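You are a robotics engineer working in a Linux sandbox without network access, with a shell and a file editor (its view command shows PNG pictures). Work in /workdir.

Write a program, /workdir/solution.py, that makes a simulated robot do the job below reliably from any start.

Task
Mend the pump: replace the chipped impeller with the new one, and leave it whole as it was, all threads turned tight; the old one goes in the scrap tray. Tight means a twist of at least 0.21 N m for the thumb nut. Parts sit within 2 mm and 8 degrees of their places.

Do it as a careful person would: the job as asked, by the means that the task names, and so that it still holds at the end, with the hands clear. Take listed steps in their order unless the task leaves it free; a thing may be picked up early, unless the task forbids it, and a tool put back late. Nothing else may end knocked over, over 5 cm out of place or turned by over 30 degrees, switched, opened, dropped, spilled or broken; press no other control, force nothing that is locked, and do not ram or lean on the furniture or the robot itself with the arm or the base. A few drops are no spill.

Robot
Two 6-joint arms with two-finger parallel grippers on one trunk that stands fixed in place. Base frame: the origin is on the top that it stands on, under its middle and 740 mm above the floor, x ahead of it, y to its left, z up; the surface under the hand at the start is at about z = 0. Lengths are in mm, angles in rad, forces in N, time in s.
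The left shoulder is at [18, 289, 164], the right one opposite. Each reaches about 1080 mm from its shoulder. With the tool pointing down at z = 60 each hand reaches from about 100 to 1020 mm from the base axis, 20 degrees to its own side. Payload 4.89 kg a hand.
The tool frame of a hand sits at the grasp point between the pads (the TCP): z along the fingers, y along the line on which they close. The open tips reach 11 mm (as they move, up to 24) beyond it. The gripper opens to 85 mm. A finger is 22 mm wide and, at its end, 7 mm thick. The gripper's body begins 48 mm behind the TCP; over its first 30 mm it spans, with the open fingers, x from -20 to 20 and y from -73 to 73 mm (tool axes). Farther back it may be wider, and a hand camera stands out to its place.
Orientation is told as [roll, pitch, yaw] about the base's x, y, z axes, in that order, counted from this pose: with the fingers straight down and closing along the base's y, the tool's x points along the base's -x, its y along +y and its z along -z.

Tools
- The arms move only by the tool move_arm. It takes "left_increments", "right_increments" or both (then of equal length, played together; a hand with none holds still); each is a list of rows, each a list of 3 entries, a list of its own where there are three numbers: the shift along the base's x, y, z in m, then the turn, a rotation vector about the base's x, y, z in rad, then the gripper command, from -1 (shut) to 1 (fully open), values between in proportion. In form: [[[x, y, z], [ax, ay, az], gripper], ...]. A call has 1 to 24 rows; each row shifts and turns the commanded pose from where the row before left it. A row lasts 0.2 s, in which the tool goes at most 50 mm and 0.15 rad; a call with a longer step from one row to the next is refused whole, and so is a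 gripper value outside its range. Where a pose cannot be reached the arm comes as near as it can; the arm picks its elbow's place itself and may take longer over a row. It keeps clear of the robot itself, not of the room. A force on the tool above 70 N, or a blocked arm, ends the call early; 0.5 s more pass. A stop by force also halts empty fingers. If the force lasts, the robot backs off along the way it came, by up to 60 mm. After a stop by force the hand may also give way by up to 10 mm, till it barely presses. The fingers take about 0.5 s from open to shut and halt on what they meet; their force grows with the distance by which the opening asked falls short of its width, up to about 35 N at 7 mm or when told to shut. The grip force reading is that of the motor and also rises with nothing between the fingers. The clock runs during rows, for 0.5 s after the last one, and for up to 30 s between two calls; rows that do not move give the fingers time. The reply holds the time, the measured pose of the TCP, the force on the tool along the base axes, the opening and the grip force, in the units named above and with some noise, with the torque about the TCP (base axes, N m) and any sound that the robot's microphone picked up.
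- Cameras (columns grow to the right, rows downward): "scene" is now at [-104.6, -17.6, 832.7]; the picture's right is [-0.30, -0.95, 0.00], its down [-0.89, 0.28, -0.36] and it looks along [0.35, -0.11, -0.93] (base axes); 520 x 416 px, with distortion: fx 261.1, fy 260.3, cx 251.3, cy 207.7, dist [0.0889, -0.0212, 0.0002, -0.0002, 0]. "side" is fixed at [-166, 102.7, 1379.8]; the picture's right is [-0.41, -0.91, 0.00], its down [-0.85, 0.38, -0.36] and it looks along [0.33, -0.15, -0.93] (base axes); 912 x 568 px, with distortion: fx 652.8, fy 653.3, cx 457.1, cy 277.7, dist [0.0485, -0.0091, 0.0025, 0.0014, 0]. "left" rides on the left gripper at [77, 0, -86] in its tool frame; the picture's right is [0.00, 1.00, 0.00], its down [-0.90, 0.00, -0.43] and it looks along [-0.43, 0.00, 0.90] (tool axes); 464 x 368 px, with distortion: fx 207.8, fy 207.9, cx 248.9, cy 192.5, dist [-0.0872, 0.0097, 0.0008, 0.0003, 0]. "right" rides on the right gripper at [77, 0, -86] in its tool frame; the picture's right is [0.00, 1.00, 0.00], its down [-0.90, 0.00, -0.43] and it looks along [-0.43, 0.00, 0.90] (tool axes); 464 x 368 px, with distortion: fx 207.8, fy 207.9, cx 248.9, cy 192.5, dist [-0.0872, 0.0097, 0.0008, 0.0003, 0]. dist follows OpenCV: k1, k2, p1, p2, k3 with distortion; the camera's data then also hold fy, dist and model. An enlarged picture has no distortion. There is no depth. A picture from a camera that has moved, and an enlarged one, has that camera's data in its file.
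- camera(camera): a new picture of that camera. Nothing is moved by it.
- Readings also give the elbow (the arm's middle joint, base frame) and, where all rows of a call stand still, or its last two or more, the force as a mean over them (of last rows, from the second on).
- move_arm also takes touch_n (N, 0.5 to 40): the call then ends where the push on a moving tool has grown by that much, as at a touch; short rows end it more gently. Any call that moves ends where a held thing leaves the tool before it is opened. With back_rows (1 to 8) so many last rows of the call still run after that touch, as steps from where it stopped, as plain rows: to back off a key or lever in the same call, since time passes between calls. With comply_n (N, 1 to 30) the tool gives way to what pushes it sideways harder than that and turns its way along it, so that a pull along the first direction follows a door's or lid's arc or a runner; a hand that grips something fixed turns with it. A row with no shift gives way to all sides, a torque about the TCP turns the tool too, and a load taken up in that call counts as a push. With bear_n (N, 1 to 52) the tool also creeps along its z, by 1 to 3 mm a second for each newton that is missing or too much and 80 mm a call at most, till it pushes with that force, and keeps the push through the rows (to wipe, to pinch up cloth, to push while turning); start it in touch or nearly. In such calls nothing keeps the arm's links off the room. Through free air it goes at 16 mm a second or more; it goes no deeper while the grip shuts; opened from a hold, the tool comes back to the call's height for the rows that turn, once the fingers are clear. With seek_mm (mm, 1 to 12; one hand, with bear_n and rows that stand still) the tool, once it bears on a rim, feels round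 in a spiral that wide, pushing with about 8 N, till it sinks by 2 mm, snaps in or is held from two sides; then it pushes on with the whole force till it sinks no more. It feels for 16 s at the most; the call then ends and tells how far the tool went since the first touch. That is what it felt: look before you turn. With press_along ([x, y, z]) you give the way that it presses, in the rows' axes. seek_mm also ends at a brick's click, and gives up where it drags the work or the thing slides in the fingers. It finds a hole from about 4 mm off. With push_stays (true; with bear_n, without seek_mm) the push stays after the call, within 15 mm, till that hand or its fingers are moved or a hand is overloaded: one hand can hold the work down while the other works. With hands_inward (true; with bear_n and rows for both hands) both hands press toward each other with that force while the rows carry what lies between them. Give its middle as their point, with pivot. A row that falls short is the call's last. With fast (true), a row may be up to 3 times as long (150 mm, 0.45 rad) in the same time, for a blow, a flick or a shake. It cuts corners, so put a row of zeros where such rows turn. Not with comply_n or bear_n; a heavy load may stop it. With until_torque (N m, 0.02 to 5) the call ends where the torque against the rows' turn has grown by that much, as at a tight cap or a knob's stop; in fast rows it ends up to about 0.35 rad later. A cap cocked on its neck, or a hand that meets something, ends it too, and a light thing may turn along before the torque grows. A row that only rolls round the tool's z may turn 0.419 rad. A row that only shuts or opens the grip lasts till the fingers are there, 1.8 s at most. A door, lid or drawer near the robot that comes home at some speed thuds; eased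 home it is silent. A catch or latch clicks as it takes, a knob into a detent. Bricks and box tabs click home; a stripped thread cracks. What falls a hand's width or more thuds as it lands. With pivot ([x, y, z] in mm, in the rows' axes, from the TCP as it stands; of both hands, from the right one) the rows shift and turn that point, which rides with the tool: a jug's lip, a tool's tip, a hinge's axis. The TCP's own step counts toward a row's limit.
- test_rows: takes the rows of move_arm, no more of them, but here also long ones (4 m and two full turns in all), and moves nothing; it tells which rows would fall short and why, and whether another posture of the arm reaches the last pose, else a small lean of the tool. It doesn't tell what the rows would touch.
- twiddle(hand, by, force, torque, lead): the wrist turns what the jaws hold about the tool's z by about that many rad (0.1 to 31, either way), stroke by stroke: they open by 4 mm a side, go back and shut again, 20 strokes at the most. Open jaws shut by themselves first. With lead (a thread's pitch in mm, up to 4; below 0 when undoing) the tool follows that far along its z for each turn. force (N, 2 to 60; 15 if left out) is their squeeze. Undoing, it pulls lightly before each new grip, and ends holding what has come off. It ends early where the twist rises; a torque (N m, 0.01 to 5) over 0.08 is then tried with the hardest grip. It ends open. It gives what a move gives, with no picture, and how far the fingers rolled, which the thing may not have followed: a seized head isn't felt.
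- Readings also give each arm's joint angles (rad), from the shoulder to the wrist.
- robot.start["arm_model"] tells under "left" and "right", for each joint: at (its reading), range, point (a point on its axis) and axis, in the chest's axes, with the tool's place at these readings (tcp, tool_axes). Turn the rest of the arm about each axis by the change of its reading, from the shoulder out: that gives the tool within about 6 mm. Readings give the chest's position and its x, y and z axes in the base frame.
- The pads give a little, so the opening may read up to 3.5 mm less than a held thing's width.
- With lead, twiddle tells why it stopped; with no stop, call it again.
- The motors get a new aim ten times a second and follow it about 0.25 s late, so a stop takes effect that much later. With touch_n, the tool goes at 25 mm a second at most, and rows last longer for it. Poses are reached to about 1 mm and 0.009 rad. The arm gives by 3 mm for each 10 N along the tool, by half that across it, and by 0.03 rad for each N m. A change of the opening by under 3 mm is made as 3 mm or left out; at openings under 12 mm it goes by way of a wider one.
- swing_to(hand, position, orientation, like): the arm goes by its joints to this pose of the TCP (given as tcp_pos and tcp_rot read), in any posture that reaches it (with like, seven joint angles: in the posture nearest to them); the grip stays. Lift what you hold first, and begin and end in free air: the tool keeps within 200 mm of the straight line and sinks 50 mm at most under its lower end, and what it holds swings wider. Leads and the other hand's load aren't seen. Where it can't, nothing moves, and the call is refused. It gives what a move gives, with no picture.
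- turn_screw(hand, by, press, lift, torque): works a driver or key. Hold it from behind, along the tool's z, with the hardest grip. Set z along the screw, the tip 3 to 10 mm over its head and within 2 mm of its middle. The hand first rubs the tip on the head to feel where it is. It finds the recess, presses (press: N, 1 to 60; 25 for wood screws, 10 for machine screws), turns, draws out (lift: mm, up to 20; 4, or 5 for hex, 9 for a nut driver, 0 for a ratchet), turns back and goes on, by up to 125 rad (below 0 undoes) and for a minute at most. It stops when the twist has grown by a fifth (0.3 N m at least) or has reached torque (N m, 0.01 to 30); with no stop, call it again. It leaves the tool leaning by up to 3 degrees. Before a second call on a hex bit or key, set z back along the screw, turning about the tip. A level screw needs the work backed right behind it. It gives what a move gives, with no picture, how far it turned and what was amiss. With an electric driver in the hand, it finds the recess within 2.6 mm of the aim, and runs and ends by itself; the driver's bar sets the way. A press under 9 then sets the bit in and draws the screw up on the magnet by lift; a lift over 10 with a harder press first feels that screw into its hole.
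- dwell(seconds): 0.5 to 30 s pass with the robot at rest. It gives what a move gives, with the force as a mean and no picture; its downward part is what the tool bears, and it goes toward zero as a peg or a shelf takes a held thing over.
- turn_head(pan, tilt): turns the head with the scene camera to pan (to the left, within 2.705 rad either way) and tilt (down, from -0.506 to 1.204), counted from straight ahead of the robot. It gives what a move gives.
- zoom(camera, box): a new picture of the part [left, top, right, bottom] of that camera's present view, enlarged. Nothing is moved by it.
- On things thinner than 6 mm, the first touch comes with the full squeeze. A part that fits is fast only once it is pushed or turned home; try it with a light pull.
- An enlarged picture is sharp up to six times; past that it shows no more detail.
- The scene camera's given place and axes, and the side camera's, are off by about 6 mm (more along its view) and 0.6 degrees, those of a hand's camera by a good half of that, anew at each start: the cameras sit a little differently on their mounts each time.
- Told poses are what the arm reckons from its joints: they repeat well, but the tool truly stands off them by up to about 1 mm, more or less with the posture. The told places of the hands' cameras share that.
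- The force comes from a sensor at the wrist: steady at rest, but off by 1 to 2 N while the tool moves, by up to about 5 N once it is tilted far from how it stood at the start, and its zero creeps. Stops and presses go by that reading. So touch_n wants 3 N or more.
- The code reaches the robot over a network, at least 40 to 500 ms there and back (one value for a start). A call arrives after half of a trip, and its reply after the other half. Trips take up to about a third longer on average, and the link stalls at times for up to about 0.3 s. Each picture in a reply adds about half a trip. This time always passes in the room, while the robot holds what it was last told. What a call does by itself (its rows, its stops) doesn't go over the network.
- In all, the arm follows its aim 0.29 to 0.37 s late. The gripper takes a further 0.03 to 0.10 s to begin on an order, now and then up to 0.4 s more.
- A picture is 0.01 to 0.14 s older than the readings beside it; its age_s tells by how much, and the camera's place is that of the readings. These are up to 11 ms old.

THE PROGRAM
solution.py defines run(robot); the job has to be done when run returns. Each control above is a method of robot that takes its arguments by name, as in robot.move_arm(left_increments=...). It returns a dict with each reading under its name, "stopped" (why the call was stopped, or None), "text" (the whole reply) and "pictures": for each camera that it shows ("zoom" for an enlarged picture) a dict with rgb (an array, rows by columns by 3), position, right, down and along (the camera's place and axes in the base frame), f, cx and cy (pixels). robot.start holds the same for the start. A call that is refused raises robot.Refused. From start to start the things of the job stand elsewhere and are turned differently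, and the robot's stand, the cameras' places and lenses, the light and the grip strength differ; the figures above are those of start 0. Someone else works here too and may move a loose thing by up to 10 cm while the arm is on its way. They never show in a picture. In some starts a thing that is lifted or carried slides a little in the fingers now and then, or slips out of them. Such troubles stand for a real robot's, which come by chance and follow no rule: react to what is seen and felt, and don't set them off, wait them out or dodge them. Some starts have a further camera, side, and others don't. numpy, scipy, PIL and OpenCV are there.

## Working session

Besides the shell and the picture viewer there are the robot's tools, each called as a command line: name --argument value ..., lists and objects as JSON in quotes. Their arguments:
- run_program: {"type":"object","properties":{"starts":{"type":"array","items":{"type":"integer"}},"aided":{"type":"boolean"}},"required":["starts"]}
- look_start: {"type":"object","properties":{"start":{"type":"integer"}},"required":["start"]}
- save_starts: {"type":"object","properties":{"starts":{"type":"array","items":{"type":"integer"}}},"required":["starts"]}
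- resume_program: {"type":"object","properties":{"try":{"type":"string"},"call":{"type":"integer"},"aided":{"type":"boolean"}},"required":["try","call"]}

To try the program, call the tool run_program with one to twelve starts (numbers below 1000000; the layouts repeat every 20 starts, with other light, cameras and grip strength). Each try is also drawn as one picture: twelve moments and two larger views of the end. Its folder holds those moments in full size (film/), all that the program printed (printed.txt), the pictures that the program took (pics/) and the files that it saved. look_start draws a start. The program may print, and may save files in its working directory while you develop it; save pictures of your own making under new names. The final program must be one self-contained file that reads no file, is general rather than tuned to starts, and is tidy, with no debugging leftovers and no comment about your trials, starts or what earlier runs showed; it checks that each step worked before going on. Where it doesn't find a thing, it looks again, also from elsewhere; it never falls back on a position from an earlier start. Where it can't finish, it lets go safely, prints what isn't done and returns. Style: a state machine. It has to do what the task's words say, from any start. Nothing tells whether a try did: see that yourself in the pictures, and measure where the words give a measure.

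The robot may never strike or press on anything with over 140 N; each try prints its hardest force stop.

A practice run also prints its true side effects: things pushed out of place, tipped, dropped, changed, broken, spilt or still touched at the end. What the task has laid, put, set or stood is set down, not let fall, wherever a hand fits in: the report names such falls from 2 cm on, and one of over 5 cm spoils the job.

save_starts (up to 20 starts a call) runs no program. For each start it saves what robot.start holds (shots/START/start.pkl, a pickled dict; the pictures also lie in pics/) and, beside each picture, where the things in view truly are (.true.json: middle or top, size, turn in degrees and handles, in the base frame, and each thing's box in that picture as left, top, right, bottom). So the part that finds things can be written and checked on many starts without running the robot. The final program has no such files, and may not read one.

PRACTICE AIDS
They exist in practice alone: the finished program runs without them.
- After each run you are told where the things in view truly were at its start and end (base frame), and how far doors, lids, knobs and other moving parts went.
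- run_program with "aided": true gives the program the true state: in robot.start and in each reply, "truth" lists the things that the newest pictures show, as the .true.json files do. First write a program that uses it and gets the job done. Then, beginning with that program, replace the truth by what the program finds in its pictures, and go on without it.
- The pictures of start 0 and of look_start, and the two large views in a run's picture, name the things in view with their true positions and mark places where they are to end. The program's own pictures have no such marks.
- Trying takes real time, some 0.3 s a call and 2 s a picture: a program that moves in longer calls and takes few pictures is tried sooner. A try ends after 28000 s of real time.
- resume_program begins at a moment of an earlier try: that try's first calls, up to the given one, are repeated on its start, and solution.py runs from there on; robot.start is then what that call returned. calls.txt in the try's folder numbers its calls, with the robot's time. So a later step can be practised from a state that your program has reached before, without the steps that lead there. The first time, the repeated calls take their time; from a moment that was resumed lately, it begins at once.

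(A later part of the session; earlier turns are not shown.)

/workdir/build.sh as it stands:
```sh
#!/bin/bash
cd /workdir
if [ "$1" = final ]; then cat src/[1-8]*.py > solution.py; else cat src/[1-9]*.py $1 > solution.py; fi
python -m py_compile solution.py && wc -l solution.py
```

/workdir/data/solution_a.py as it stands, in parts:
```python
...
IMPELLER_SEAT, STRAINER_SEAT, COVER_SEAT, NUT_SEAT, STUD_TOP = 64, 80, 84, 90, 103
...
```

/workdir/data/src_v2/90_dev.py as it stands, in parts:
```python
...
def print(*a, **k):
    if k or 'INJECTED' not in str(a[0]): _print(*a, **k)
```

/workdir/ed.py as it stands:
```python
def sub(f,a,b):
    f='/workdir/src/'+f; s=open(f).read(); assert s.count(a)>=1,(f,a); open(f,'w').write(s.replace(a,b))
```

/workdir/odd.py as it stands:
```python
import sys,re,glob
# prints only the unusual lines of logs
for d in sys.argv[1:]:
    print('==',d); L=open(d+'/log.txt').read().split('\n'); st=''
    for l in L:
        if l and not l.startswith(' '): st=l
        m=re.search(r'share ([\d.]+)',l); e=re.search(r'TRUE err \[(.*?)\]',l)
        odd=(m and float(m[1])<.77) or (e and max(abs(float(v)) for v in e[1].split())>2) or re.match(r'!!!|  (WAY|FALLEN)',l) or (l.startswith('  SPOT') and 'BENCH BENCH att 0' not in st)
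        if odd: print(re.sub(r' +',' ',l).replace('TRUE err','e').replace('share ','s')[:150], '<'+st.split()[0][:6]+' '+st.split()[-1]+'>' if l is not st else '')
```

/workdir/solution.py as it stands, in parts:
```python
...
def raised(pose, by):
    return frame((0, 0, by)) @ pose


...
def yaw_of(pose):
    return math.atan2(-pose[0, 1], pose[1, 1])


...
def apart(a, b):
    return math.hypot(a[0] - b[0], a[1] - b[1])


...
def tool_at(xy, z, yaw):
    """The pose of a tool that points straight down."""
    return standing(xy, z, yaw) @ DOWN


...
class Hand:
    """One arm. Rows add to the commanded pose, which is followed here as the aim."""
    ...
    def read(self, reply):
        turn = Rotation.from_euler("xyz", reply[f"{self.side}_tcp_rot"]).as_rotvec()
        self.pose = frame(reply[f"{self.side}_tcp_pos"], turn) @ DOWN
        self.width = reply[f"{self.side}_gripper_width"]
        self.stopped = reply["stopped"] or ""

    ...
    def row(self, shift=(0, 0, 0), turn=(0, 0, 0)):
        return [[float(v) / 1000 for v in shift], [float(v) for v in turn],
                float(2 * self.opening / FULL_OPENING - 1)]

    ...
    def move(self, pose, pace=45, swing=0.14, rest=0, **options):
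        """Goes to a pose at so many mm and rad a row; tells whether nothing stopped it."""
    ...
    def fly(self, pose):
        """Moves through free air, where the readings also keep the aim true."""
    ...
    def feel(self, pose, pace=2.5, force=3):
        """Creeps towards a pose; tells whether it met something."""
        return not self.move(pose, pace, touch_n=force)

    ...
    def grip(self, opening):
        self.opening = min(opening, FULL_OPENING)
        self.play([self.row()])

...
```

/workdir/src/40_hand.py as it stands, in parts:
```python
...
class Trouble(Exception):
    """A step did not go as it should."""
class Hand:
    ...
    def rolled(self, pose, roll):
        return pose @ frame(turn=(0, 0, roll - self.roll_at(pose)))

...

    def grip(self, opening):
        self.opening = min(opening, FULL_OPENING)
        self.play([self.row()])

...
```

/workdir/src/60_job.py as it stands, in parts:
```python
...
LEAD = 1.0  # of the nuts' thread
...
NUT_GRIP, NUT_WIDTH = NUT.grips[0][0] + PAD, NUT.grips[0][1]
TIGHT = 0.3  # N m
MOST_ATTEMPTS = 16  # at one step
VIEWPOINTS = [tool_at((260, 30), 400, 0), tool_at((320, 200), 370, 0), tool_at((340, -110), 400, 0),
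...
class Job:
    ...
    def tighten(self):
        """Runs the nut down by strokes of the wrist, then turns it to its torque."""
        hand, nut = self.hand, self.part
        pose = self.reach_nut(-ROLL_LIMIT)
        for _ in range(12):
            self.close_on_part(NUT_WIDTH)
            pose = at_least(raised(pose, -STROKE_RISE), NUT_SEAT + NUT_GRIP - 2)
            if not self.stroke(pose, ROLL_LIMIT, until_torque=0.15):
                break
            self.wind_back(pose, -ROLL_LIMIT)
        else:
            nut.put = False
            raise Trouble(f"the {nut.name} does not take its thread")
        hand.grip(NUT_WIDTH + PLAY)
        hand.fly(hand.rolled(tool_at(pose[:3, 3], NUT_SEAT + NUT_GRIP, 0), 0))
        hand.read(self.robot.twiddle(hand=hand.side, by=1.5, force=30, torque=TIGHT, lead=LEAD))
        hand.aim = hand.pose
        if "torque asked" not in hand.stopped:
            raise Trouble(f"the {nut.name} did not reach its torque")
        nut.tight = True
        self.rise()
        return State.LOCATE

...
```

View /workdir/runs/029_start100/film.png

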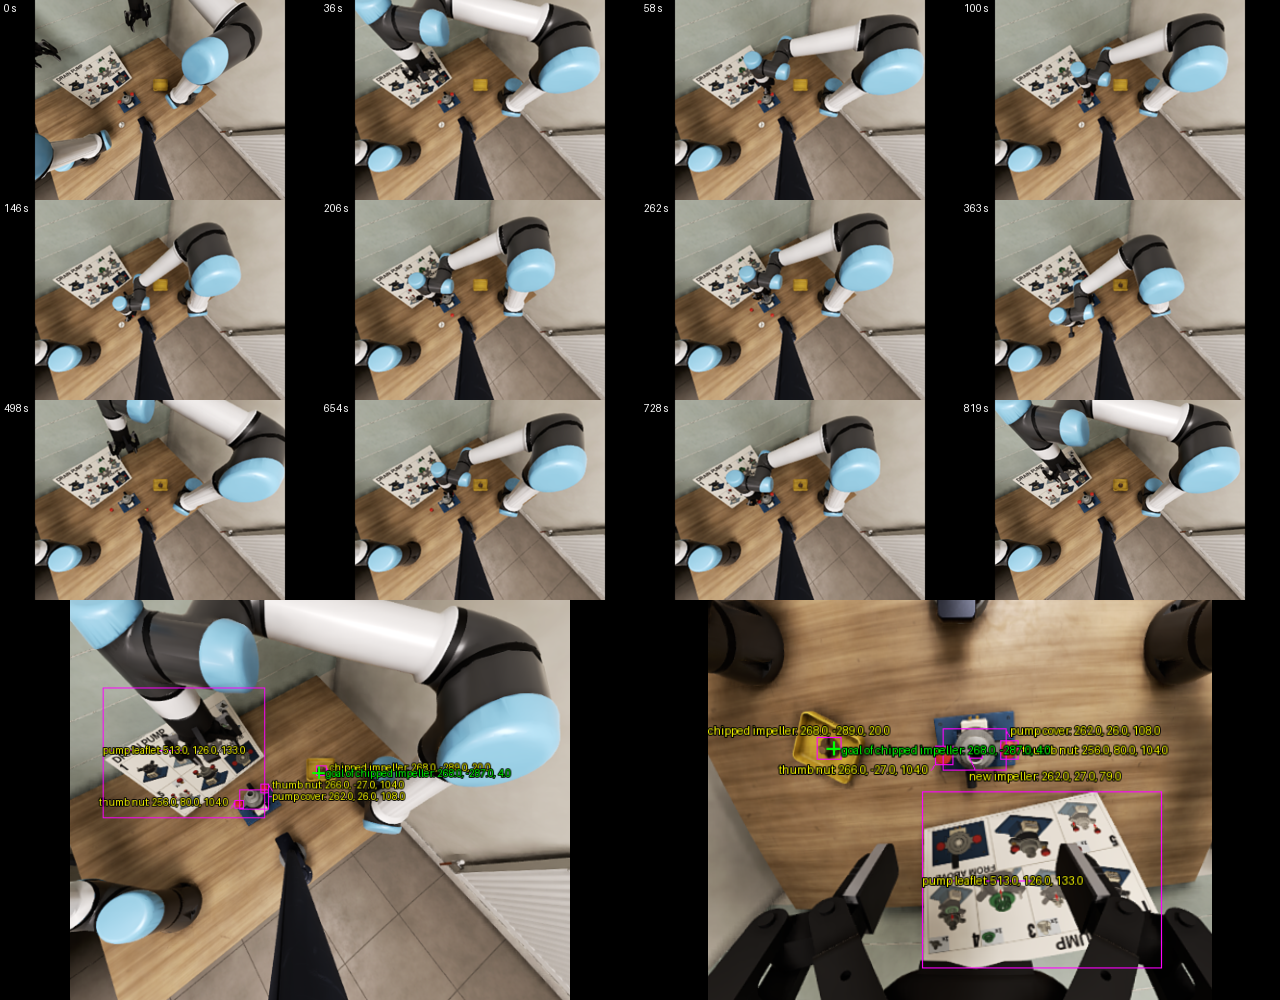

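```bash
cd /workdir; ls runs/029_start100 runs/029_start100/film; tail -14 runs/029_start107/calls.txt | cut -c1-260; grep -h "twiddle" runs/029_*/calls.txt | cut -c1-250 | head -4
```

```text
runs/029_start100:
calls.txt
film
film.png
pics
printed.txt
solution.py

runs/029_start100/film:
00_0s.png
01_36s.png
02_58s.png
03_100s.png
04_146s.png
05_206s.png
06_262s.png
07_363s.png
08_498s.png
09_654s.png
10_728s.png
11_819s.png
428 654.4 s move_arm
429 657.1 s move_arm
430 658.3 s move_arm
431 659.7 s move_arm
432 660.9 s move_arm
433 673.0 s twiddle
434 673.2 s test_rows
435 674.6 s move_arm
436 674.9 s test_rows
437 675.1 s test_rows
438 676.7 s move_arm
439 677.0 s zoom
440 677.4 s test_rows
441 679.8 s move_arm
444 691.1 s twiddle
510 812.1 s twiddle
366 568.3 s twiddle
432 688.3 s twiddle
```

```bash
cd /workdir && cat > probe.py <<'E'


def run(robot):
    hand = Hand.__new__(Hand); hand.robot, hand.side, hand.base = robot, "right", np.array([18., -289, 164])
    hand.read(robot.start); hand.aim, hand.opening = hand.pose, 40
    places = {219: [(218, 202), (220, 94)], 285: [(280, 162), (291, 55)]}[219 if robot.start["t"] < 720 else 285]
    for xy in places:
        hand.opening = 40
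        hand.fly(tool_at(xy, 195, 0)); hand.fly(tool_at(xy, 145, 0)); hand.feel(tool_at(xy, 127, 0)); hand.grip(0)
        out = []
        for k in range(22):
            r = robot.move_arm(right_increments=[hand.row(turn=(0, 0, 0.02 * (k > 0)))] + [hand.row()] * 2)
            out.append("%.2f:%.2f" % (r["right_tcp_rot"][2], r["right_wrist_torque"][2]))
        print(xy, "undo angle:torque", " ".join(out))
        hand.grip(40); hand.aim = hand.pose; hand.fly(raised(hand.aim, 70))
E
cat src/[1-8]*.py probe.py > solution.py
```

```text
(no output)
```

resume_program --try "029_start107" --call 441

```text
start 107: the program ran to its end; ended at 764 s after 56 calls; force stops 0; side effects: none; picture: runs/030_start107/film.png
truly, at the start (base frame, mm): new impeller middle [338.0, 47.0, 16.0], turned -62.0 degrees; pump cover middle [219.0, 148.0, 108.0], turned -89.0 degrees; thumb nut middle [218.0, 202.0, 104.0], turned -89.0 degrees; thumb nut middle [220.0, 94.0, 104.0], turned -89.0 degrees; chipped impeller middle [219.0, 148.0, 80.0], turned -89.0 degrees; pump scrap top [298.0, -93.0, 4.0], turned -113.0 degrees; pump leaflet middle [526.0, 70.0, 133.0], turned -83.0 degrees; scrap tray middle [298.0, -93.0, 14.0], turned -113.0 degrees
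truly, at the end (base frame, mm): new impeller middle [219.0, 148.0, 79.0], turned -89.0 degrees; pump cover middle [219.0, 148.0, 108.0], turned -89.0 degrees; thumb nut middle [218.0, 202.0, 104.0], turned 133.0 degrees; thumb nut middle [220.0, 94.0, 104.0], turned 178.0 degrees; chipped impeller middle [302.0, -98.0, 20.0], turned -90.0 degrees; pump scrap top [298.0, -93.0, 4.0], turned -113.0 degrees; scrap tray middle [298.0, -93.0, 14.0], turned -113.0 degrees; pump leaflet middle [526.0, 70.0, 133.0], turned -83.0 degrees
(218, 202) undo angle:torque -0.00:0.00 0.01:-0.26 0.03:-0.25 0.05:-0.18 0.07:-0.21 0.10:-0.16 0.12:-0.17 0.13:-0.18 0.16:-0.13 0.18:-0.13 0.19:-0.08 0.22:-0.08 0.24:-0.14 0.26:-0.18 0.28:-0.22 0.30:-0.07 0.32:-0.07 0.34:-0.11 0.36:-0.04 0.38:-0.14 0.40:-0.01 0.42:-0.01
(220, 94) undo angle:torque -0.00:0.07 0.01:-0.26 0.03:-0.25 0.05:-0.19 0.07:-0.20 0.10:-0.20 0.11:-0.23 0.14:-0.10 0.15:-0.06 0.18:-0.16 0.20:-0.20 0.22:-0.05 0.24:-0.17 0.26:-0.05 0.28:-0.06 0.30:-0.17 0.32:0.00 0.34:-0.21 0.36:-0.06 0.38:-0.11 0.40:-0.09 0.42:0.04
```

resume_program --try "029_start109" --call 476

```text
start 109: the program ran to its end; ended at 860 s after 56 calls; force stops 0; side effects: none; picture: runs/031_start109/film.png
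truly, at the start (base frame, mm): new impeller middle [361.0, 245.0, 16.0], turned 31.0 degrees; fluff strainer middle [285.0, 108.0, 91.0], turned -84.0 degrees; pump cover middle [285.0, 108.0, 108.0], turned -84.0 degrees; thumb nut middle [280.0, 162.0, 104.0], turned -84.0 degrees; thumb nut middle [291.0, 55.0, 104.0], turned -84.0 degrees; chipped impeller middle [285.0, 108.0, 80.0], turned -84.0 degrees; pump scrap top [234.0, -106.0, 4.0], turned -47.0 degrees; pump leaflet middle [573.0, 229.0, 133.0], turned -94.0 degrees
truly, at the end (base frame, mm): new impeller middle [285.0, 109.0, 79.0], turned 96.0 degrees; pump cover middle [285.0, 108.0, 108.0], turned -84.0 degrees; thumb nut middle [280.0, 162.0, 104.0], turned -56.0 degrees; thumb nut middle [291.0, 55.0, 104.0], turned -169.0 degrees; chipped impeller middle [234.0, -113.0, 20.0], turned -89.0 degrees; pump scrap top [234.0, -106.0, 4.0], turned -47.0 degrees; scrap tray middle [234.0, -106.0, 14.0], turned -47.0 degrees; pump leaflet middle [573.0, 229.0, 133.0], turned -94.0 degrees
(280, 162) undo angle:torque -0.00:0.03 0.02:-0.11 0.03:-0.22 0.06:-0.11 0.07:-0.06 0.09:-0.05 0.12:-0.06 0.13:-0.10 0.16:-0.12 0.17:-0.14 0.20:0.03 0.22:-0.10 0.24:-0.16 0.26:-0.19 0.28:-0.12 0.30:-0.13 0.32:0.06 0.34:-0.02 0.36:-0.01 0.38:-0.06 0.40:-0.02 0.42:-0.11
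(291, 55) undo angle:torque 0.00:0.09 0.01:-0.24 0.04:-0.07 0.05:-0.09 0.07:-0.25 0.09:-0.27 0.12:-0.11 0.13:-0.05 0.15:-0.17 0.18:-0.22 0.19:-0.19 0.22:0.01 0.23:-0.28 0.26:-0.10 0.28:-0.09 0.29:-0.05 0.32:0.01 0.34:-0.02 0.36:-0.01 0.38:0.04 0.40:-0.08 0.41:-0.21
```

```bash
cd /workdir && ./build.sh final && cmp solution.py data/solution_a.py
```

```text
1523 solution.py
```

```bash
cd /workdir && sed -i 's/0.02 \* (k > 0)/-(0.004 if k < 14 else 0.03) * (k > 0)/; s/undo angle/tighten angle/; s/"%.2f:%.2f"/"%.3f:%.2f"/' probe.py && cat src/[1-8]*.py probe.py > solution.py
```

```text
(no output)
```

resume_program --try "029_start109" --call 476

```text
start 109: the program ran to its end; ended at 863 s after 56 calls; force stops 0; side effects: none; picture: runs/032_start109/film.png
truly, at the start (base frame, mm): new impeller middle [361.0, 245.0, 16.0], turned 31.0 degrees; fluff strainer middle [285.0, 108.0, 91.0], turned -84.0 degrees; pump cover middle [285.0, 108.0, 108.0], turned -84.0 degrees; thumb nut middle [280.0, 162.0, 104.0], turned -84.0 degrees; thumb nut middle [291.0, 55.0, 104.0], turned -84.0 degrees; chipped impeller middle [285.0, 108.0, 80.0], turned -84.0 degrees; pump scrap top [234.0, -106.0, 4.0], turned -47.0 degrees; pump leaflet middle [573.0, 229.0, 133.0], turned -94.0 degrees
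truly, at the end (base frame, mm): fluff strainer middle [285.0, 109.0, 91.0], turned -84.0 degrees; pump cover middle [285.0, 108.0, 108.0], turned -84.0 degrees; thumb nut middle [280.0, 162.0, 104.0], turned -90.0 degrees; thumb nut middle [291.0, 55.0, 104.0], turned 172.0 degrees; chipped impeller middle [234.0, -113.0, 20.0], turned -89.0 degrees; pump scrap top [234.0, -106.0, 4.0], turned -47.0 degrees; scrap tray middle [234.0, -106.0, 14.0], turned -47.0 degrees; pump leaflet middle [573.0, 229.0, 133.0], turned -94.0 degrees
(280, 162) tighten angle:torque 0.005:0.00 0.000:0.02 -0.002:-0.01 -0.007:0.07 -0.012:0.20 -0.014:0.07 -0.017:0.22 -0.022:0.10 -0.024:0.05 -0.030:0.11 -0.033:0.16 -0.037:0.21 -0.040:0.07 -0.045:0.18 -0.075:0.15 -0.104:0.21 -0.134:0.17 -0.162:0.29 -0.192:0.21 -0.220:0.20 -0.250:0.29 -0.279:0.31
(291, 55) tighten angle:torque 0.002:-0.01 0.002:0.04 -0.002:0.13 -0.005:0.14 -0.009:0.15 -0.014:0.16 -0.017:0.19 -0.023:0.08 -0.026:0.12 -0.032:0.16 -0.033:0.27 -0.037:0.09 -0.044:0.12 -0.047:0.18 -0.073:0.25 -0.101:0.22 -0.131:0.24 -0.162:0.40 -0.192:0.16 -0.223:0.13 -0.255:0.15 -0.288:0.15
```

resume_program --try "029_start107" --call 441

```text
start 107: the program ran to its end; ended at 764 s after 56 calls; force stops 0; side effects: none; picture: runs/033_start107/film.png
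truly, at the start (base frame, mm): new impeller middle [338.0, 47.0, 16.0], turned -62.0 degrees; pump cover middle [219.0, 148.0, 108.0], turned -89.0 degrees; thumb nut middle [218.0, 202.0, 104.0], turned -89.0 degrees; thumb nut middle [220.0, 94.0, 104.0], turned -89.0 degrees; chipped impeller middle [219.0, 148.0, 80.0], turned -89.0 degrees; pump scrap top [298.0, -93.0, 4.0], turned -113.0 degrees; pump leaflet middle [526.0, 70.0, 133.0], turned -83.0 degrees; scrap tray middle [298.0, -93.0, 14.0], turned -113.0 degrees
truly, at the end (base frame, mm): new impeller middle [219.0, 148.0, 79.0], turned -89.0 degrees; fluff strainer middle [219.0, 148.0, 91.0], turned -89.0 degrees; pump cover middle [219.0, 148.0, 108.0], turned -89.0 degrees; thumb nut middle [218.0, 202.0, 104.0], turned 109.0 degrees; thumb nut middle [220.0, 94.0, 104.0], turned 155.0 degrees; chipped impeller middle [302.0, -98.0, 20.0], turned -90.0 degrees; pump scrap top [298.0, -93.0, 4.0], turned -113.0 degrees; scrap tray middle [298.0, -93.0, 14.0], turned -113.0 degrees; pump leaflet middle [526.0, 70.0, 133.0], turned -83.0 degrees
(218, 202) tighten angle:torque -0.002:0.00 -0.002:0.04 -0.005:0.17 -0.007:0.07 -0.009:0.10 -0.012:0.13 -0.016:0.13 -0.021:0.16 -0.024:0.18 -0.030:0.20 -0.031:0.10 -0.037:0.25 -0.042:0.23 -0.045:0.08 -0.071:0.22 -0.101:0.27 -0.133:0.09 -0.163:0.19 -0.192:0.16 -0.222:0.33 -0.251:0.35 -0.279:0.37
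(220, 94) tighten angle:torque 0.003:-0.02 0.000:0.14 -0.001:0.16 -0.007:0.15 -0.011:0.00 -0.014:0.11 -0.018:-0.01 -0.023:0.22 -0.028:0.07 -0.031:0.08 -0.035:0.24 -0.038:0.13 -0.046:0.15 -0.047:0.11 -0.072:0.22 -0.103:0.19 -0.134:0.12 -0.166:0.22 -0.192:0.26 -0.220:0.28 -0.248:0.41 -0.277:0.42
```

```bash
cd /workdir && ./build.sh final && cmp solution.py data/solution_a.py
```

```text
1523 solution.py
```

```bash
cd /workdir && cat > probe.py <<'E'


def run(robot):
    hand = Hand.__new__(Hand); hand.robot, hand.side, hand.base = robot, "right", np.array([18., -289, 164])
    hand.read(robot.start); hand.aim, hand.opening = hand.pose, 40
    places = {219: [(218, 202), (220, 94)], 285: [(280, 162), (291, 55)]}[219 if robot.start["t"] < 720 else 285]
    def nut(xy):
        T = robot.camera(camera="right")["truth"]
        return min((t for t in T if "nut" in t["name"]), key=lambda t: apart(t["centre"], xy))
    for xy in places:
        hand.opening = 40
        hand.fly(tool_at(xy, 195, 0)); hand.fly(tool_at(xy, 145, 0)); hand.feel(tool_at(xy, 127, 0))
        print(nut(xy))
        for torque in (0.21, 0.25, 0.3, 0.3, 0.35, 0.4, 0.4, 0.5, 0.6, 0.8, 1.2):
            r = robot.twiddle(hand="right", by=1.5, force=30, torque=torque, lead=1.0); hand.read(r); hand.aim = hand.pose
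            print(torque, nut(xy)["yaw"], " | ".join(l for l in r['text'].split('\n') if not l.startswith(('left', 'right', 'chest', 'head', 't:')))[:200])
            hand.fly(tool_at(xy, 127, 0))
        hand.fly(raised(hand.aim, 70))
E
cat src/[1-8]*.py probe.py > solution.py
```

```text
(no output)
```

resume_program --try "029_start109" --call 476 --aided true

```text
start 109: the program ran to its end; ended at 1080 s after 76 calls; force stops 0; side effects: none; picture: runs/034_start109/film.png
truly, at the start (base frame, mm): new impeller middle [361.0, 245.0, 16.0], turned 31.0 degrees; fluff strainer middle [285.0, 108.0, 91.0], turned -84.0 degrees; pump cover middle [285.0, 108.0, 108.0], turned -84.0 degrees; thumb nut middle [280.0, 162.0, 104.0], turned -84.0 degrees; thumb nut middle [291.0, 55.0, 104.0], turned -84.0 degrees; chipped impeller middle [285.0, 108.0, 80.0], turned -84.0 degrees; pump scrap top [234.0, -106.0, 4.0], turned -47.0 degrees; pump leaflet middle [573.0, 229.0, 133.0], turned -94.0 degrees
truly, at the end (base frame, mm): fluff strainer middle [285.0, 109.0, 91.0], turned -84.0 degrees; pump cover middle [285.0, 108.0, 108.0], turned -84.0 degrees; thumb nut middle [280.0, 162.0, 104.0], turned -106.0 degrees; thumb nut middle [291.0, 55.0, 104.0], turned 161.0 degrees; chipped impeller middle [234.0, -113.0, 20.0], turned -89.0 degrees; pump scrap top [234.0, -106.0, 4.0], turned -47.0 degrees; scrap tray middle [234.0, -106.0, 14.0], turned -47.0 degrees; pump leaflet middle [573.0, 229.0, 133.0], turned -94.0 degrees
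{'name': 'thumb nut', 'centre': [280.0, 162.0, 104.0], 'size': [28.0, 28.0, 28.0], 'yaw': -78.0, 'tilt': 0, 'foot_top_z': [90.0, 118.0]}
0.21 -80.0 fingers rolled: 0.0 | strokes: 2 | stopped: the twist at the wrist rose to the torque asked for
0.25 -83.0 fingers rolled: 0.0 | strokes: 2 | stopped: the twist at the wrist rose to the torque asked for
0.3 -82.0 fingers rolled: 0.0 | strokes: 2 | stopped: the twist at the wrist rose to the torque asked for
0.3 -83.0 fingers rolled: 0.0 | strokes: 2 | stopped: the twist at the wrist rose to the torque asked for
0.35 -83.0 fingers rolled: 0.0 | strokes: 2 | stopped: the twist at the wrist rose to the torque asked for
0.4 -85.0 fingers rolled: 0.0 | strokes: 2 | stopped: the twist at the wrist rose to the torque asked for
0.4 -86.0 fingers rolled: 0.0 | strokes: 2 | stopped: the twist at the wrist rose to the torque asked for
0.5 -91.0 fingers rolled: 0.0 | strokes: 2 | stopped: the twist at the wrist rose to the torque asked for
0.6 -102.0 fingers rolled: 1.501 | strokes: 2
0.8 -104.0 fingers rolled: 1.501 | strokes: 2
1.2 -106.0 fingers rolled: 1.501 | strokes: 2
{'name': 'thumb nut', 'centre': [291.0, 55.0, 104.0], 'size': [28.0, 28.0, 28.0], 'yaw': 175.0, 'tilt': 0, 'foot_top_z': [90.0, 118.0]}
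0.21 -180.0 fingers rolled: 0.0 | strokes: 2 | stopped: the twist at the wrist rose to the torque asked for
0.25 -176.0 fingers rolled: 0.0 | strokes: 2 | stopped: the twist at the wrist rose to the torque asked for
0.3 -172.0 fingers rolled: 0.0 | strokes: 2 | stopped: the twist at the wrist rose to the torque asked for
0.3 -171.0 fingers rolled: 0.0 | strokes: 2 | stopped: the twist at the wrist rose to the torque asked for
0.35 -173.0 fingers rolled: 0.0 | strokes: 2 | stopped: the twist at the wrist rose to the torque asked for
0.4 -175.0 fingers rolled: 0.0 | strokes: 2 | stopped: the twist at the wrist rose to the torque asked for
0.4 -178.0 fingers rolled: 0.0 | strokes: 2 | stopped: the twist at the wrist rose to the torque asked for
0.5 172.0 fingers rolled: 0.14 | strokes: 2 | stopped: the twist at the wrist rose to the torque asked for
0.6 164.0 fingers rolled: 1.501 | strokes: 2
0.8 163.0 fingers rolled: 1.501 | strokes: 2
1.2 161.0 fingers rolled: 1.501 | strokes: 2
```

```bash
cd /workdir && ./build.sh final && cmp solution.py data/solution_a.py
```

```text
1523 solution.py
```

```bash
cd /workdir && python - <<'E'
s=open('probe.py').read()
a=s.index("        print(nut(xy))"); b=s.index("        hand.fly(raised(hand.aim, 70))")
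s=s[:a]+'''        hand.grip(0); hand.move(tool_at(xy, 127, 0.75), swing=0.1); print("undone", nut(xy)["yaw"])
        for torque in (0.08, 0.15, 0.21, 0.3, 0.35, 0.4, 0.45, 0.5, 0.6):
            hand.grip(40); hand.aim = hand.pose; hand.grip(0); a0 = yaw_of(hand.pose)
            r = robot.move_arm(right_increments=[hand.row(turn=(0, 0, -0.02))] * 24, until_torque=torque); hand.read(r)
            print(torque, nut(xy)["yaw"], "hand %.0f" % math.degrees(yaw_of(hand.pose) - a0), r["right_wrist_torque"], r["right_wrist_force"], r["right_grip_force"], (r["stopped"] or "")[:20])
        hand.grip(40); hand.aim = hand.pose; print("open", nut(xy)["yaw"])
'''+s[b:]
open('probe.py','w').write(s)
E
cat src/[1-8]*.py probe.py > solution.py
```

```text
(no output)
```

resume_program --try "029_start109" --call 476 --aided true

```text
start 109: the program ran to its end; ended at 910 s after 90 calls; force stops 0; side effects: none; picture: runs/035_start109/film.png
truly, at the start (base frame, mm): new impeller middle [361.0, 245.0, 16.0], turned 31.0 degrees; fluff strainer middle [285.0, 108.0, 91.0], turned -84.0 degrees; pump cover middle [285.0, 108.0, 108.0], turned -84.0 degrees; thumb nut middle [280.0, 162.0, 104.0], turned -84.0 degrees; thumb nut middle [291.0, 55.0, 104.0], turned -84.0 degrees; chipped impeller middle [285.0, 108.0, 80.0], turned -84.0 degrees; pump scrap top [234.0, -106.0, 4.0], turned -47.0 degrees; pump leaflet middle [573.0, 229.0, 133.0], turned -94.0 degrees
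truly, at the end (base frame, mm): fluff strainer middle [285.0, 109.0, 91.0], turned -84.0 degrees; pump cover middle [285.0, 108.0, 108.0], turned -84.0 degrees; thumb nut middle [280.0, 162.0, 104.0], turned -96.0 degrees; thumb nut middle [291.0, 55.0, 104.0], turned 167.0 degrees; chipped impeller middle [234.0, -113.0, 20.0], turned -89.0 degrees; pump scrap top [234.0, -106.0, 4.0], turned -47.0 degrees; scrap tray middle [234.0, -106.0, 14.0], turned -47.0 degrees; pump leaflet middle [573.0, 229.0, 133.0], turned -94.0 degrees
undone -35.0
0.08 -47.0 hand -12 [-0.03, 0.03, -0.07] [0.3, 0.4, -0.8] 39.4 stopped in row 11 (r
0.15 -60.0 hand -13 [-0.31, 0.15, -0.13] [0.7, -0.2, 0.5] 39.3 stopped in row 13 (r
0.21 -73.0 hand -15 [-0.4, -0.03, -0.03] [0.1, 1.8, -0.7] 39.8 stopped in row 14 (r
0.3 -75.0 hand -2 [0.3, -0.18, 0.0] [-0.6, 0.5, -0.9] 39.8 stopped in row 3 (ri
0.35 -77.0 hand -3 [0.31, 0.0, -0.13] [-0.4, -0.8, -0.9] 40.0 stopped in row 4 (ri
0.4 -83.0 hand -6 [-0.01, 0.05, -0.29] [-1.6, -1.9, 1.2] 39.9 stopped in row 8 (ri
0.45 -84.0 hand -2 [-0.28, 0.03, -0.34] [0.2, 1.9, -1.3] 40.0 stopped in row 3 (ri
0.5 -94.0 hand -11 [0.33, -0.27, -0.13] [-0.6, 0.5, -0.9] 39.5 stopped in row 12 (r
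0.6 -96.0 hand -4 [-0.16, 0.03, -0.19] [-1.9, -1.5, 0.6] 39.8 stopped in row 5 (ri
open -96.0
undone -148.0
0.08 -148.0 hand -1 [-0.3, -0.28, -0.02] [-1.2, 0.4, -0.3] 39.8 stopped in row 2 (ri
0.15 -153.0 hand -5 [-0.25, 0.0, 0.01] [0.1, 2.2, -1.2] 39.8 stopped in row 6 (ri
0.21 -158.0 hand -5 [-0.41, -0.2, -0.06] [0.0, 1.2, -1.5] 39.9 stopped in row 6 (ri
0.3 -172.0 hand -16 [-0.36, -0.09, 0.01] [1.0, 1.5, -0.9] 39.4 stopped in row 15 (r
0.35 -177.0 hand -6 [0.02, -0.14, -0.09] [0.4, 1.5, -0.5] 39.4 stopped in row 7 (ri
0.4 177.0 hand -7 [-0.09, -0.09, -0.1] [1.0, 2.0, -1.0] 39.8 stopped in row 8 (ri
0.45 176.0 hand -1 [-0.11, 0.0, -0.36] [-0.9, -0.3, 0.1] 39.7 stopped in row 3 (ri
0.5 175.0 hand -1 [-0.25, -0.01, -0.17] [0.8, 1.7, -1.4] 39.7 stopped in row 3 (ri
0.6 166.0 hand -13 [-0.06, -0.03, -0.37] [-1.7, -0.9, 1.2] 39.8 stopped in row 14 (r
open 167.0
```

```bash
cd /workdir && ./build.sh final && cmp solution.py data/solution_a.py; for f in runs/0[12]*/log.txt; do grep -m1 -o " w 2[78]\.[0-9] [34][0-9.]*" $f; done | awk '{print $3}' | sort -n | tr '\n' ' '
```

```text
1523 solution.py
34.8 34.8 35.0 35.4 35.6 36.0 36.2 37.3 37.9 38.0 38.5 39.5 39.6 39.6 39.7 39.8 39.9 40.2 40.3 40.4 40.4 40.4 40.7 40.9 41.0 41.1 41.2 41.9 42.0 42.3 42.4 42.9 43.1 43.4 43.4 43.6 43.7 43.7 43.8 44.0 44.2 44.2 44.3 44.8 44.8 46.8 46.9 47.0 47.2 47.2 47.3 47.5 
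```

```bash
cd /workdir && grep -il "crack" runs/*/log.txt runs/*/printed.txt; cat > /tmp/e.py <<'E'
from ed import sub
J='60_job.py'
sub(J,"TIGHT = 0.3  # N m\n","TORQUES = (0.5, 0.3)  # N m for a nut, well over the 0.21 asked; the second is for pads that slip at the first\n")
sub(J,"""        hand.fly(hand.rolled(tool_at(pose[:3, 3], NUT_SEAT + NUT_GRIP, 0), 0))
        hand.read(self.robot.twiddle(hand=hand.side, by=1.5, force=30, torque=TIGHT, lead=LEAD))
        hand.aim = hand.pose
        if "torque asked" not in hand.stopped:
            raise Trouble(f"the {nut.name} did not reach its torque")
        nut.tight = True
""","""        hand.fly(hand.rolled(tool_at(pose[:3, 3], NUT_SEAT + NUT_GRIP, 0), 0))
        nut.tight = any(hand.twist(torque, LEAD) for torque in TORQUES)
        if not nut.tight:
            raise Trouble(f"the {nut.name} did not reach its torque")
""")
sub('40_hand.py',"""    def grip(self, opening):""",'''    def twist(self, torque, lead):
        """Turns what is between the fingers down its thread; tells whether the torque was reached."""
        self.read(self.robot.twiddle(hand=self.side, by=1.5, force=30, torque=torque, lead=lead))
        self.aim = self.pose
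        return "torque asked" in self.stopped

    def grip(self, opening):''')
E
export PYTHONPATH=.:$PYTHONPATH; python /tmp/e.py; ./build.sh
```

```text
1621 solution.py
```

run_program --starts '[109,56,70,71,72,73,74,75]' --aided true

```text
start 109: the program ran to its end; ended at 751 s after 457 calls; force stops 0; side effects: none; picture: runs/036_start109/film.png
truly, at the start (base frame, mm): new impeller middle [361.0, 245.0, 16.0], turned 31.0 degrees; fluff strainer middle [285.0, 108.0, 91.0], turned -84.0 degrees; pump cover middle [285.0, 108.0, 108.0], turned -84.0 degrees; thumb nut middle [280.0, 162.0, 104.0], turned -84.0 degrees; thumb nut middle [291.0, 55.0, 104.0], turned -84.0 degrees; chipped impeller middle [285.0, 108.0, 80.0], turned -84.0 degrees; pump scrap top [234.0, -106.0, 4.0], turned -47.0 degrees; pump leaflet middle [573.0, 229.0, 133.0], turned -94.0 degrees
truly, at the end (base frame, mm): new impeller middle [285.0, 109.0, 79.0], turned 96.0 degrees; pump cover middle [285.0, 108.0, 108.0], turned -84.0 degrees; thumb nut middle [280.0, 162.0, 104.0], turned 169.0 degrees; thumb nut middle [291.0, 55.0, 104.0], turned 162.0 degrees; chipped impeller middle [234.0, -108.0, 20.0], turned -89.0 degrees; pump scrap top [234.0, -106.0, 4.0], turned -47.0 degrees; scrap tray middle [234.0, -106.0, 14.0], turned -47.0 degrees
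SEAT: stopped in row 4 (right hand): the held thing left the tool

start 56: the program ran to its end; ended at 803 s after 469 calls; force stops 0; side effects: none; picture: runs/036_start56/film.png
truly, at the start (base frame, mm): new impeller middle [87.0, 44.0, 16.0], turned 52.0 degrees; pump cover middle [209.0, 26.0, 108.0], turned -86.0 degrees; thumb nut middle [205.0, 80.0, 104.0], turned -86.0 degrees; thumb nut middle [212.0, -28.0, 104.0], turned -86.0 degrees; pump scrap top [143.0, -196.0, 4.0], turned -73.0 degrees; pump leaflet middle [477.0, 20.0, 133.0], turned -92.0 degrees
truly, at the end (base frame, mm): new impeller middle [209.0, 26.0, 80.0], turned -176.0 degrees; pump cover middle [209.0, 26.0, 108.0], turned -86.0 degrees; thumb nut middle [205.0, 80.0, 104.0], turned 148.0 degrees; thumb nut middle [212.0, -28.0, 104.0], turned 163.0 degrees; chipped impeller middle [156.0, -188.0, 20.0], turned 44.0 degrees; pump scrap top [143.0, -196.0, 4.0], turned -73.0 degrees; pump leaflet middle [477.0, 20.0, 133.0], turned -92.0 degrees
SEAT: stopped in row 4 (right hand): the held thing left the tool

start 70: the program ran to its end; ended at 657 s after 453 calls; force stops 0; side effects: none; picture: runs/036_start70/film.png
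truly, at the start (base frame, mm): new impeller middle [414.0, 246.0, 16.0], turned -83.0 degrees; fluff strainer middle [291.0, 124.0, 91.0], turned -94.0 degrees; pump cover middle [291.0, 124.0, 108.0], turned -94.0 degrees; thumb nut middle [295.0, 178.0, 104.0], turned -94.0 degrees; thumb nut middle [288.0, 70.0, 104.0], turned -94.0 degrees; chipped impeller middle [291.0, 124.0, 80.0], turned -94.0 degrees; pump scrap top [287.0, -161.0, 4.0], turned -101.0 degrees; pump leaflet middle [594.0, 145.0, 133.0], turned -89.0 degrees; scrap tray middle [287.0, -161.0, 14.0], turned -101.0 degrees
truly, at the end (base frame, mm): new impeller middle [292.0, 124.0, 79.0], turned -94.0 degrees; pump cover middle [292.0, 124.0, 108.0], turned -94.0 degrees; thumb nut middle [295.0, 178.0, 104.0], turned 151.0 degrees; thumb nut middle [288.0, 70.0, 104.0], turned 143.0 degrees; chipped impeller middle [289.0, -166.0, 20.0], turned -94.0 degrees; pump scrap top [287.0, -161.0, 4.0], turned -101.0 degrees; scrap tray middle [287.0, -161.0, 14.0], turned -101.0 degrees
SET_DOWN: the chipped impeller has shifted in the fingers

start 71: the program ran to its end; ended at 767 s after 445 calls; force stops 0; side effects: none; picture: runs/036_start71/film.png
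truly, at the start (base frame, mm): new impeller middle [234.0, 354.0, 16.0], turned -87.0 degrees; fluff strainer middle [230.0, 150.0, 91.0], turned -88.0 degrees; pump cover middle [230.0, 150.0, 108.0], turned -88.0 degrees; thumb nut middle [228.0, 204.0, 104.0], turned -88.0 degrees; thumb nut middle [232.0, 96.0, 104.0], turned -88.0 degrees; chipped impeller middle [230.0, 150.0, 80.0], turned -88.0 degrees; pump scrap top [360.0, 159.0, 4.0], turned 74.0 degrees; pump leaflet middle [546.0, 215.0, 133.0], turned -89.0 degrees; scrap tray middle [360.0, 159.0, 14.0], turned 74.0 degrees
truly, at the end (base frame, mm): new impeller middle [230.0, 150.0, 79.0], turned 2.0 degrees; fluff strainer middle [229.0, 150.0, 91.0], turned -87.0 degrees; pump cover middle [230.0, 150.0, 108.0], turned -88.0 degrees; thumb nut middle [228.0, 204.0, 104.0], turned 148.0 degrees; thumb nut middle [232.0, 96.0, 104.0], turned 144.0 degrees; chipped impeller middle [363.0, 159.0, 20.0], turned -90.0 degrees; pump scrap top [360.0, 159.0, 4.0], turned 74.0 degrees; scrap tray middle [360.0, 159.0, 14.0], turned 74.0 degrees

start 72: the program ran to its end; ended at 674 s after 442 calls; force stops 0; side effects: none; picture: runs/036_start72/film.png
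truly, at the start (base frame, mm): new impeller middle [394.0, 32.0, 16.0], turned 109.0 degrees; pump cover middle [281.0, -24.0, 108.0], turned -91.0 degrees; thumb nut middle [282.0, 30.0, 104.0], turned -91.0 degrees; thumb nut middle [279.0, -78.0, 104.0], turned -91.0 degrees; chipped impeller middle [281.0, -24.0, 80.0], turned -91.0 degrees; pump scrap top [442.0, -322.0, 4.0], turned -128.0 degrees; pump leaflet middle [573.0, 0.0, 133.0], turned -102.0 degrees; scrap tray middle [442.0, -322.0, 14.0], turned -128.0 degrees
truly, at the end (base frame, mm): new impeller middle [281.0, -24.0, 79.0], turned 89.0 degrees; pump cover middle [281.0, -24.0, 108.0], turned -91.0 degrees; thumb nut middle [282.0, 30.0, 104.0], turned 165.0 degrees; thumb nut middle [279.0, -78.0, 104.0], turned -113.0 degrees; chipped impeller middle [440.0, -323.0, 20.0], turned -80.0 degrees; pump scrap top [442.0, -322.0, 4.0], turned -128.0 degrees; pump leaflet middle [573.0, 0.0, 133.0], turned -102.0 degrees

start 73: the program ran to its end; ended at 741 s after 467 calls; force stops 0; side effects: none; picture: runs/036_start73/film.png
truly, at the start (base frame, mm): new impeller middle [144.0, 254.0, 16.0], turned 80.0 degrees; pump cover middle [169.0, 65.0, 108.0], turned -87.0 degrees; thumb nut middle [166.0, 119.0, 104.0], turned -87.0 degrees; thumb nut middle [172.0, 11.0, 104.0], turned -87.0 degrees; chipped impeller middle [169.0, 65.0, 80.0], turned -87.0 degrees; pump scrap top [188.0, -130.0, 4.0], turned -76.0 degrees; pump leaflet middle [484.0, 80.0, 133.0], turned -90.0 degrees
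truly, at the end (base frame, mm): new impeller middle [169.0, 65.0, 80.0], turned 93.0 degrees; pump cover middle [168.0, 65.0, 108.0], turned -87.0 degrees; thumb nut middle [166.0, 119.0, 104.0], turned 160.0 degrees; thumb nut middle [172.0, 11.0, 104.0], turned 150.0 degrees; chipped impeller middle [194.0, -106.0, 20.0], turned 90.0 degrees; pump scrap top [188.0, -130.0, 4.0], turned -76.0 degrees; pump leaflet middle [484.0, 80.0, 133.0], turned -90.0 degrees; scrap tray middle [188.0, -130.0, 14.0], turned -76.0 degrees
SEAT: stopped in row 5 (right hand): the held thing left the tool

start 74: the program ran to its end; ended at 735 s after 474 calls; force stops 0; side effects: none; picture: runs/036_start74/film.png
truly, at the start (base frame, mm): new impeller middle [315.0, 86.0, 16.0], turned -112.0 degrees; fluff strainer middle [213.0, 2.0, 91.0], turned -85.0 degrees; pump cover middle [213.0, 2.0, 108.0], turned -85.0 degrees; thumb nut middle [209.0, 56.0, 104.0], turned -85.0 degrees; thumb nut middle [218.0, -52.0, 104.0], turned -85.0 degrees; chipped impeller middle [213.0, 2.0, 80.0], turned -85.0 degrees; pump scrap top [201.0, -180.0, 4.0], turned -71.0 degrees; pump leaflet middle [524.0, -41.0, 133.0], turned -75.0 degrees
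truly, at the end (base frame, mm): new impeller middle [214.0, 2.0, 79.0], turned -85.0 degrees; fluff strainer middle [214.0, 3.0, 91.0], turned -85.0 degrees; pump cover middle [214.0, 2.0, 108.0], turned -85.0 degrees; thumb nut middle [209.0, 56.0, 104.0], turned 162.0 degrees; thumb nut middle [218.0, -52.0, 104.0], turned -151.0 degrees; chipped impeller middle [203.0, -188.0, 20.0], turned -79.0 degrees; pump scrap top [202.0, -180.0, 4.0], turned -71.0 degrees; pump leaflet middle [524.0, -41.0, 133.0], turned -75.0 degrees; scrap tray middle [202.0, -180.0, 14.0], turned -71.0 degrees
GRASP: the new impeller is no longer where it was

start 75: the program ran to its end; ended at 780 s after 443 calls; force stops 0; side effects: none; picture: runs/036_start75/film.png
truly, at the start (base frame, mm): new impeller middle [255.0, -36.0, 16.0], turned 61.0 degrees; pump cover middle [291.0, 125.0, 108.0], turned -88.0 degrees; thumb nut middle [289.0, 178.0, 104.0], turned -88.0 degrees; thumb nut middle [293.0, 71.0, 104.0], turned -88.0 degrees; chipped impeller middle [291.0, 125.0, 80.0], turned -88.0 degrees; pump scrap top [242.0, -191.0, 4.0], turned -97.0 degrees; pump leaflet middle [554.0, 146.0, 133.0], turned -85.0 degrees
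truly, at the end (base frame, mm): new impeller middle [291.0, 125.0, 79.0], turned 92.0 degrees; pump cover middle [292.0, 125.0, 108.0], turned -88.0 degrees; thumb nut middle [289.0, 178.0, 104.0], turned 151.0 degrees; thumb nut middle [293.0, 71.0, 104.0], turned 158.0 degrees; chipped impeller middle [244.0, -192.0, 20.0], turned -89.0 degrees; pump scrap top [242.0, -191.0, 4.0], turned -97.0 degrees; pump leaflet middle [554.0, 146.0, 133.0], turned -85.0 degrees
```

```bash
cd /workdir; for d in runs/036_*; do echo -n "$d $(grep -m1 -o ' w 2[78]\.[0-9] [34][0-9.]*' $d/log.txt): "; grep "twid" $d/log.txt | sed -E "s/.*'torque': ([0-9.]+).*fingers rolled: ([0-9.]+) \| strokes: [0-9]+(.{0,24}).*/[\1 \2\3]/" | tr '\n' ' '; echo; done; grep -ih "crack\|sound" runs/036_*/log.txt | cut -c1-40,130-260 | head -5; python odd.py runs/036_start{109,56,73} | grep -v WAY
```

```text
runs/036_start109  w 27.6 39.8: [0.5 1.501] [0.3 0.0 | stopped: the twist at] [0.5 0.332 | stopped: the twist at] 
runs/036_start56  w 27.6 35.5: [0.5 1.501] [0.3 0.0 | stopped: the twist at] [0.5 1.501] [0.3 0.0 | stopped: the twist at] 
runs/036_start70  w 28.1 39.0: [0.5 0.454 | stopped: the twist at] [0.5 0.454 | stopped: the twist at] 
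runs/036_start71  w 27.6 37.7: [0.5 0.611 | stopped: the twist at] [0.5 0.628 | stopped: the twist at] 
runs/036_start72  w 27.3 36.6: [0.5 1.501] [0.3 0.0 | stopped: the twist at] [0.5 0.454 | stopped: the twist at] 
runs/036_start73  w 28.1 40.3: [0.5 0.663 | stopped: the twist at] [0.5 0.506 | stopped: the twist at] 
runs/036_start74  w 27.7 41.0: [0.5 0.314 | stopped: the twist at] [0.5 0.436 | stopped: the twist at] 
runs/036_start75  w 27.9 43.7: [0.5 0.14 | stopped: the twist at] [0.5 0.436 | stopped: the twist at] 
== runs/036_start109
!!! TROUBLE @295 stopped in row 4 (right hand): the held thing left the tool; the commanded pose is now the measured one 
== runs/036_start56
 SEE 296 cover [244.9 300.4 -0.0 y-0.0 t0.0] s0.76 1s e [-0.1 0.4 -0. ] y-90 t0 <LOCATE t462>
!!! TROUBLE @306 stopped in row 4 (right hand): the held thing left the tool; the commanded pose is now the measured one 
 SEE 333 cover [208.2 25.8 84.4 y3.5 t0.2] s0.75 0s e [-0.7 -0.1 0.4] y-86 t0 <LOCATE t513>
== runs/036_start73
!!! TROUBLE @278 stopped in row 5 (right hand): the held thing left the tool; the commanded pose is now the measured one 
```

```bash
cd /workdir && ./build.sh final && cp solution.py data/solution_b.py && awk 'length>120' solution.py
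```

```text
1527 solution.py
```

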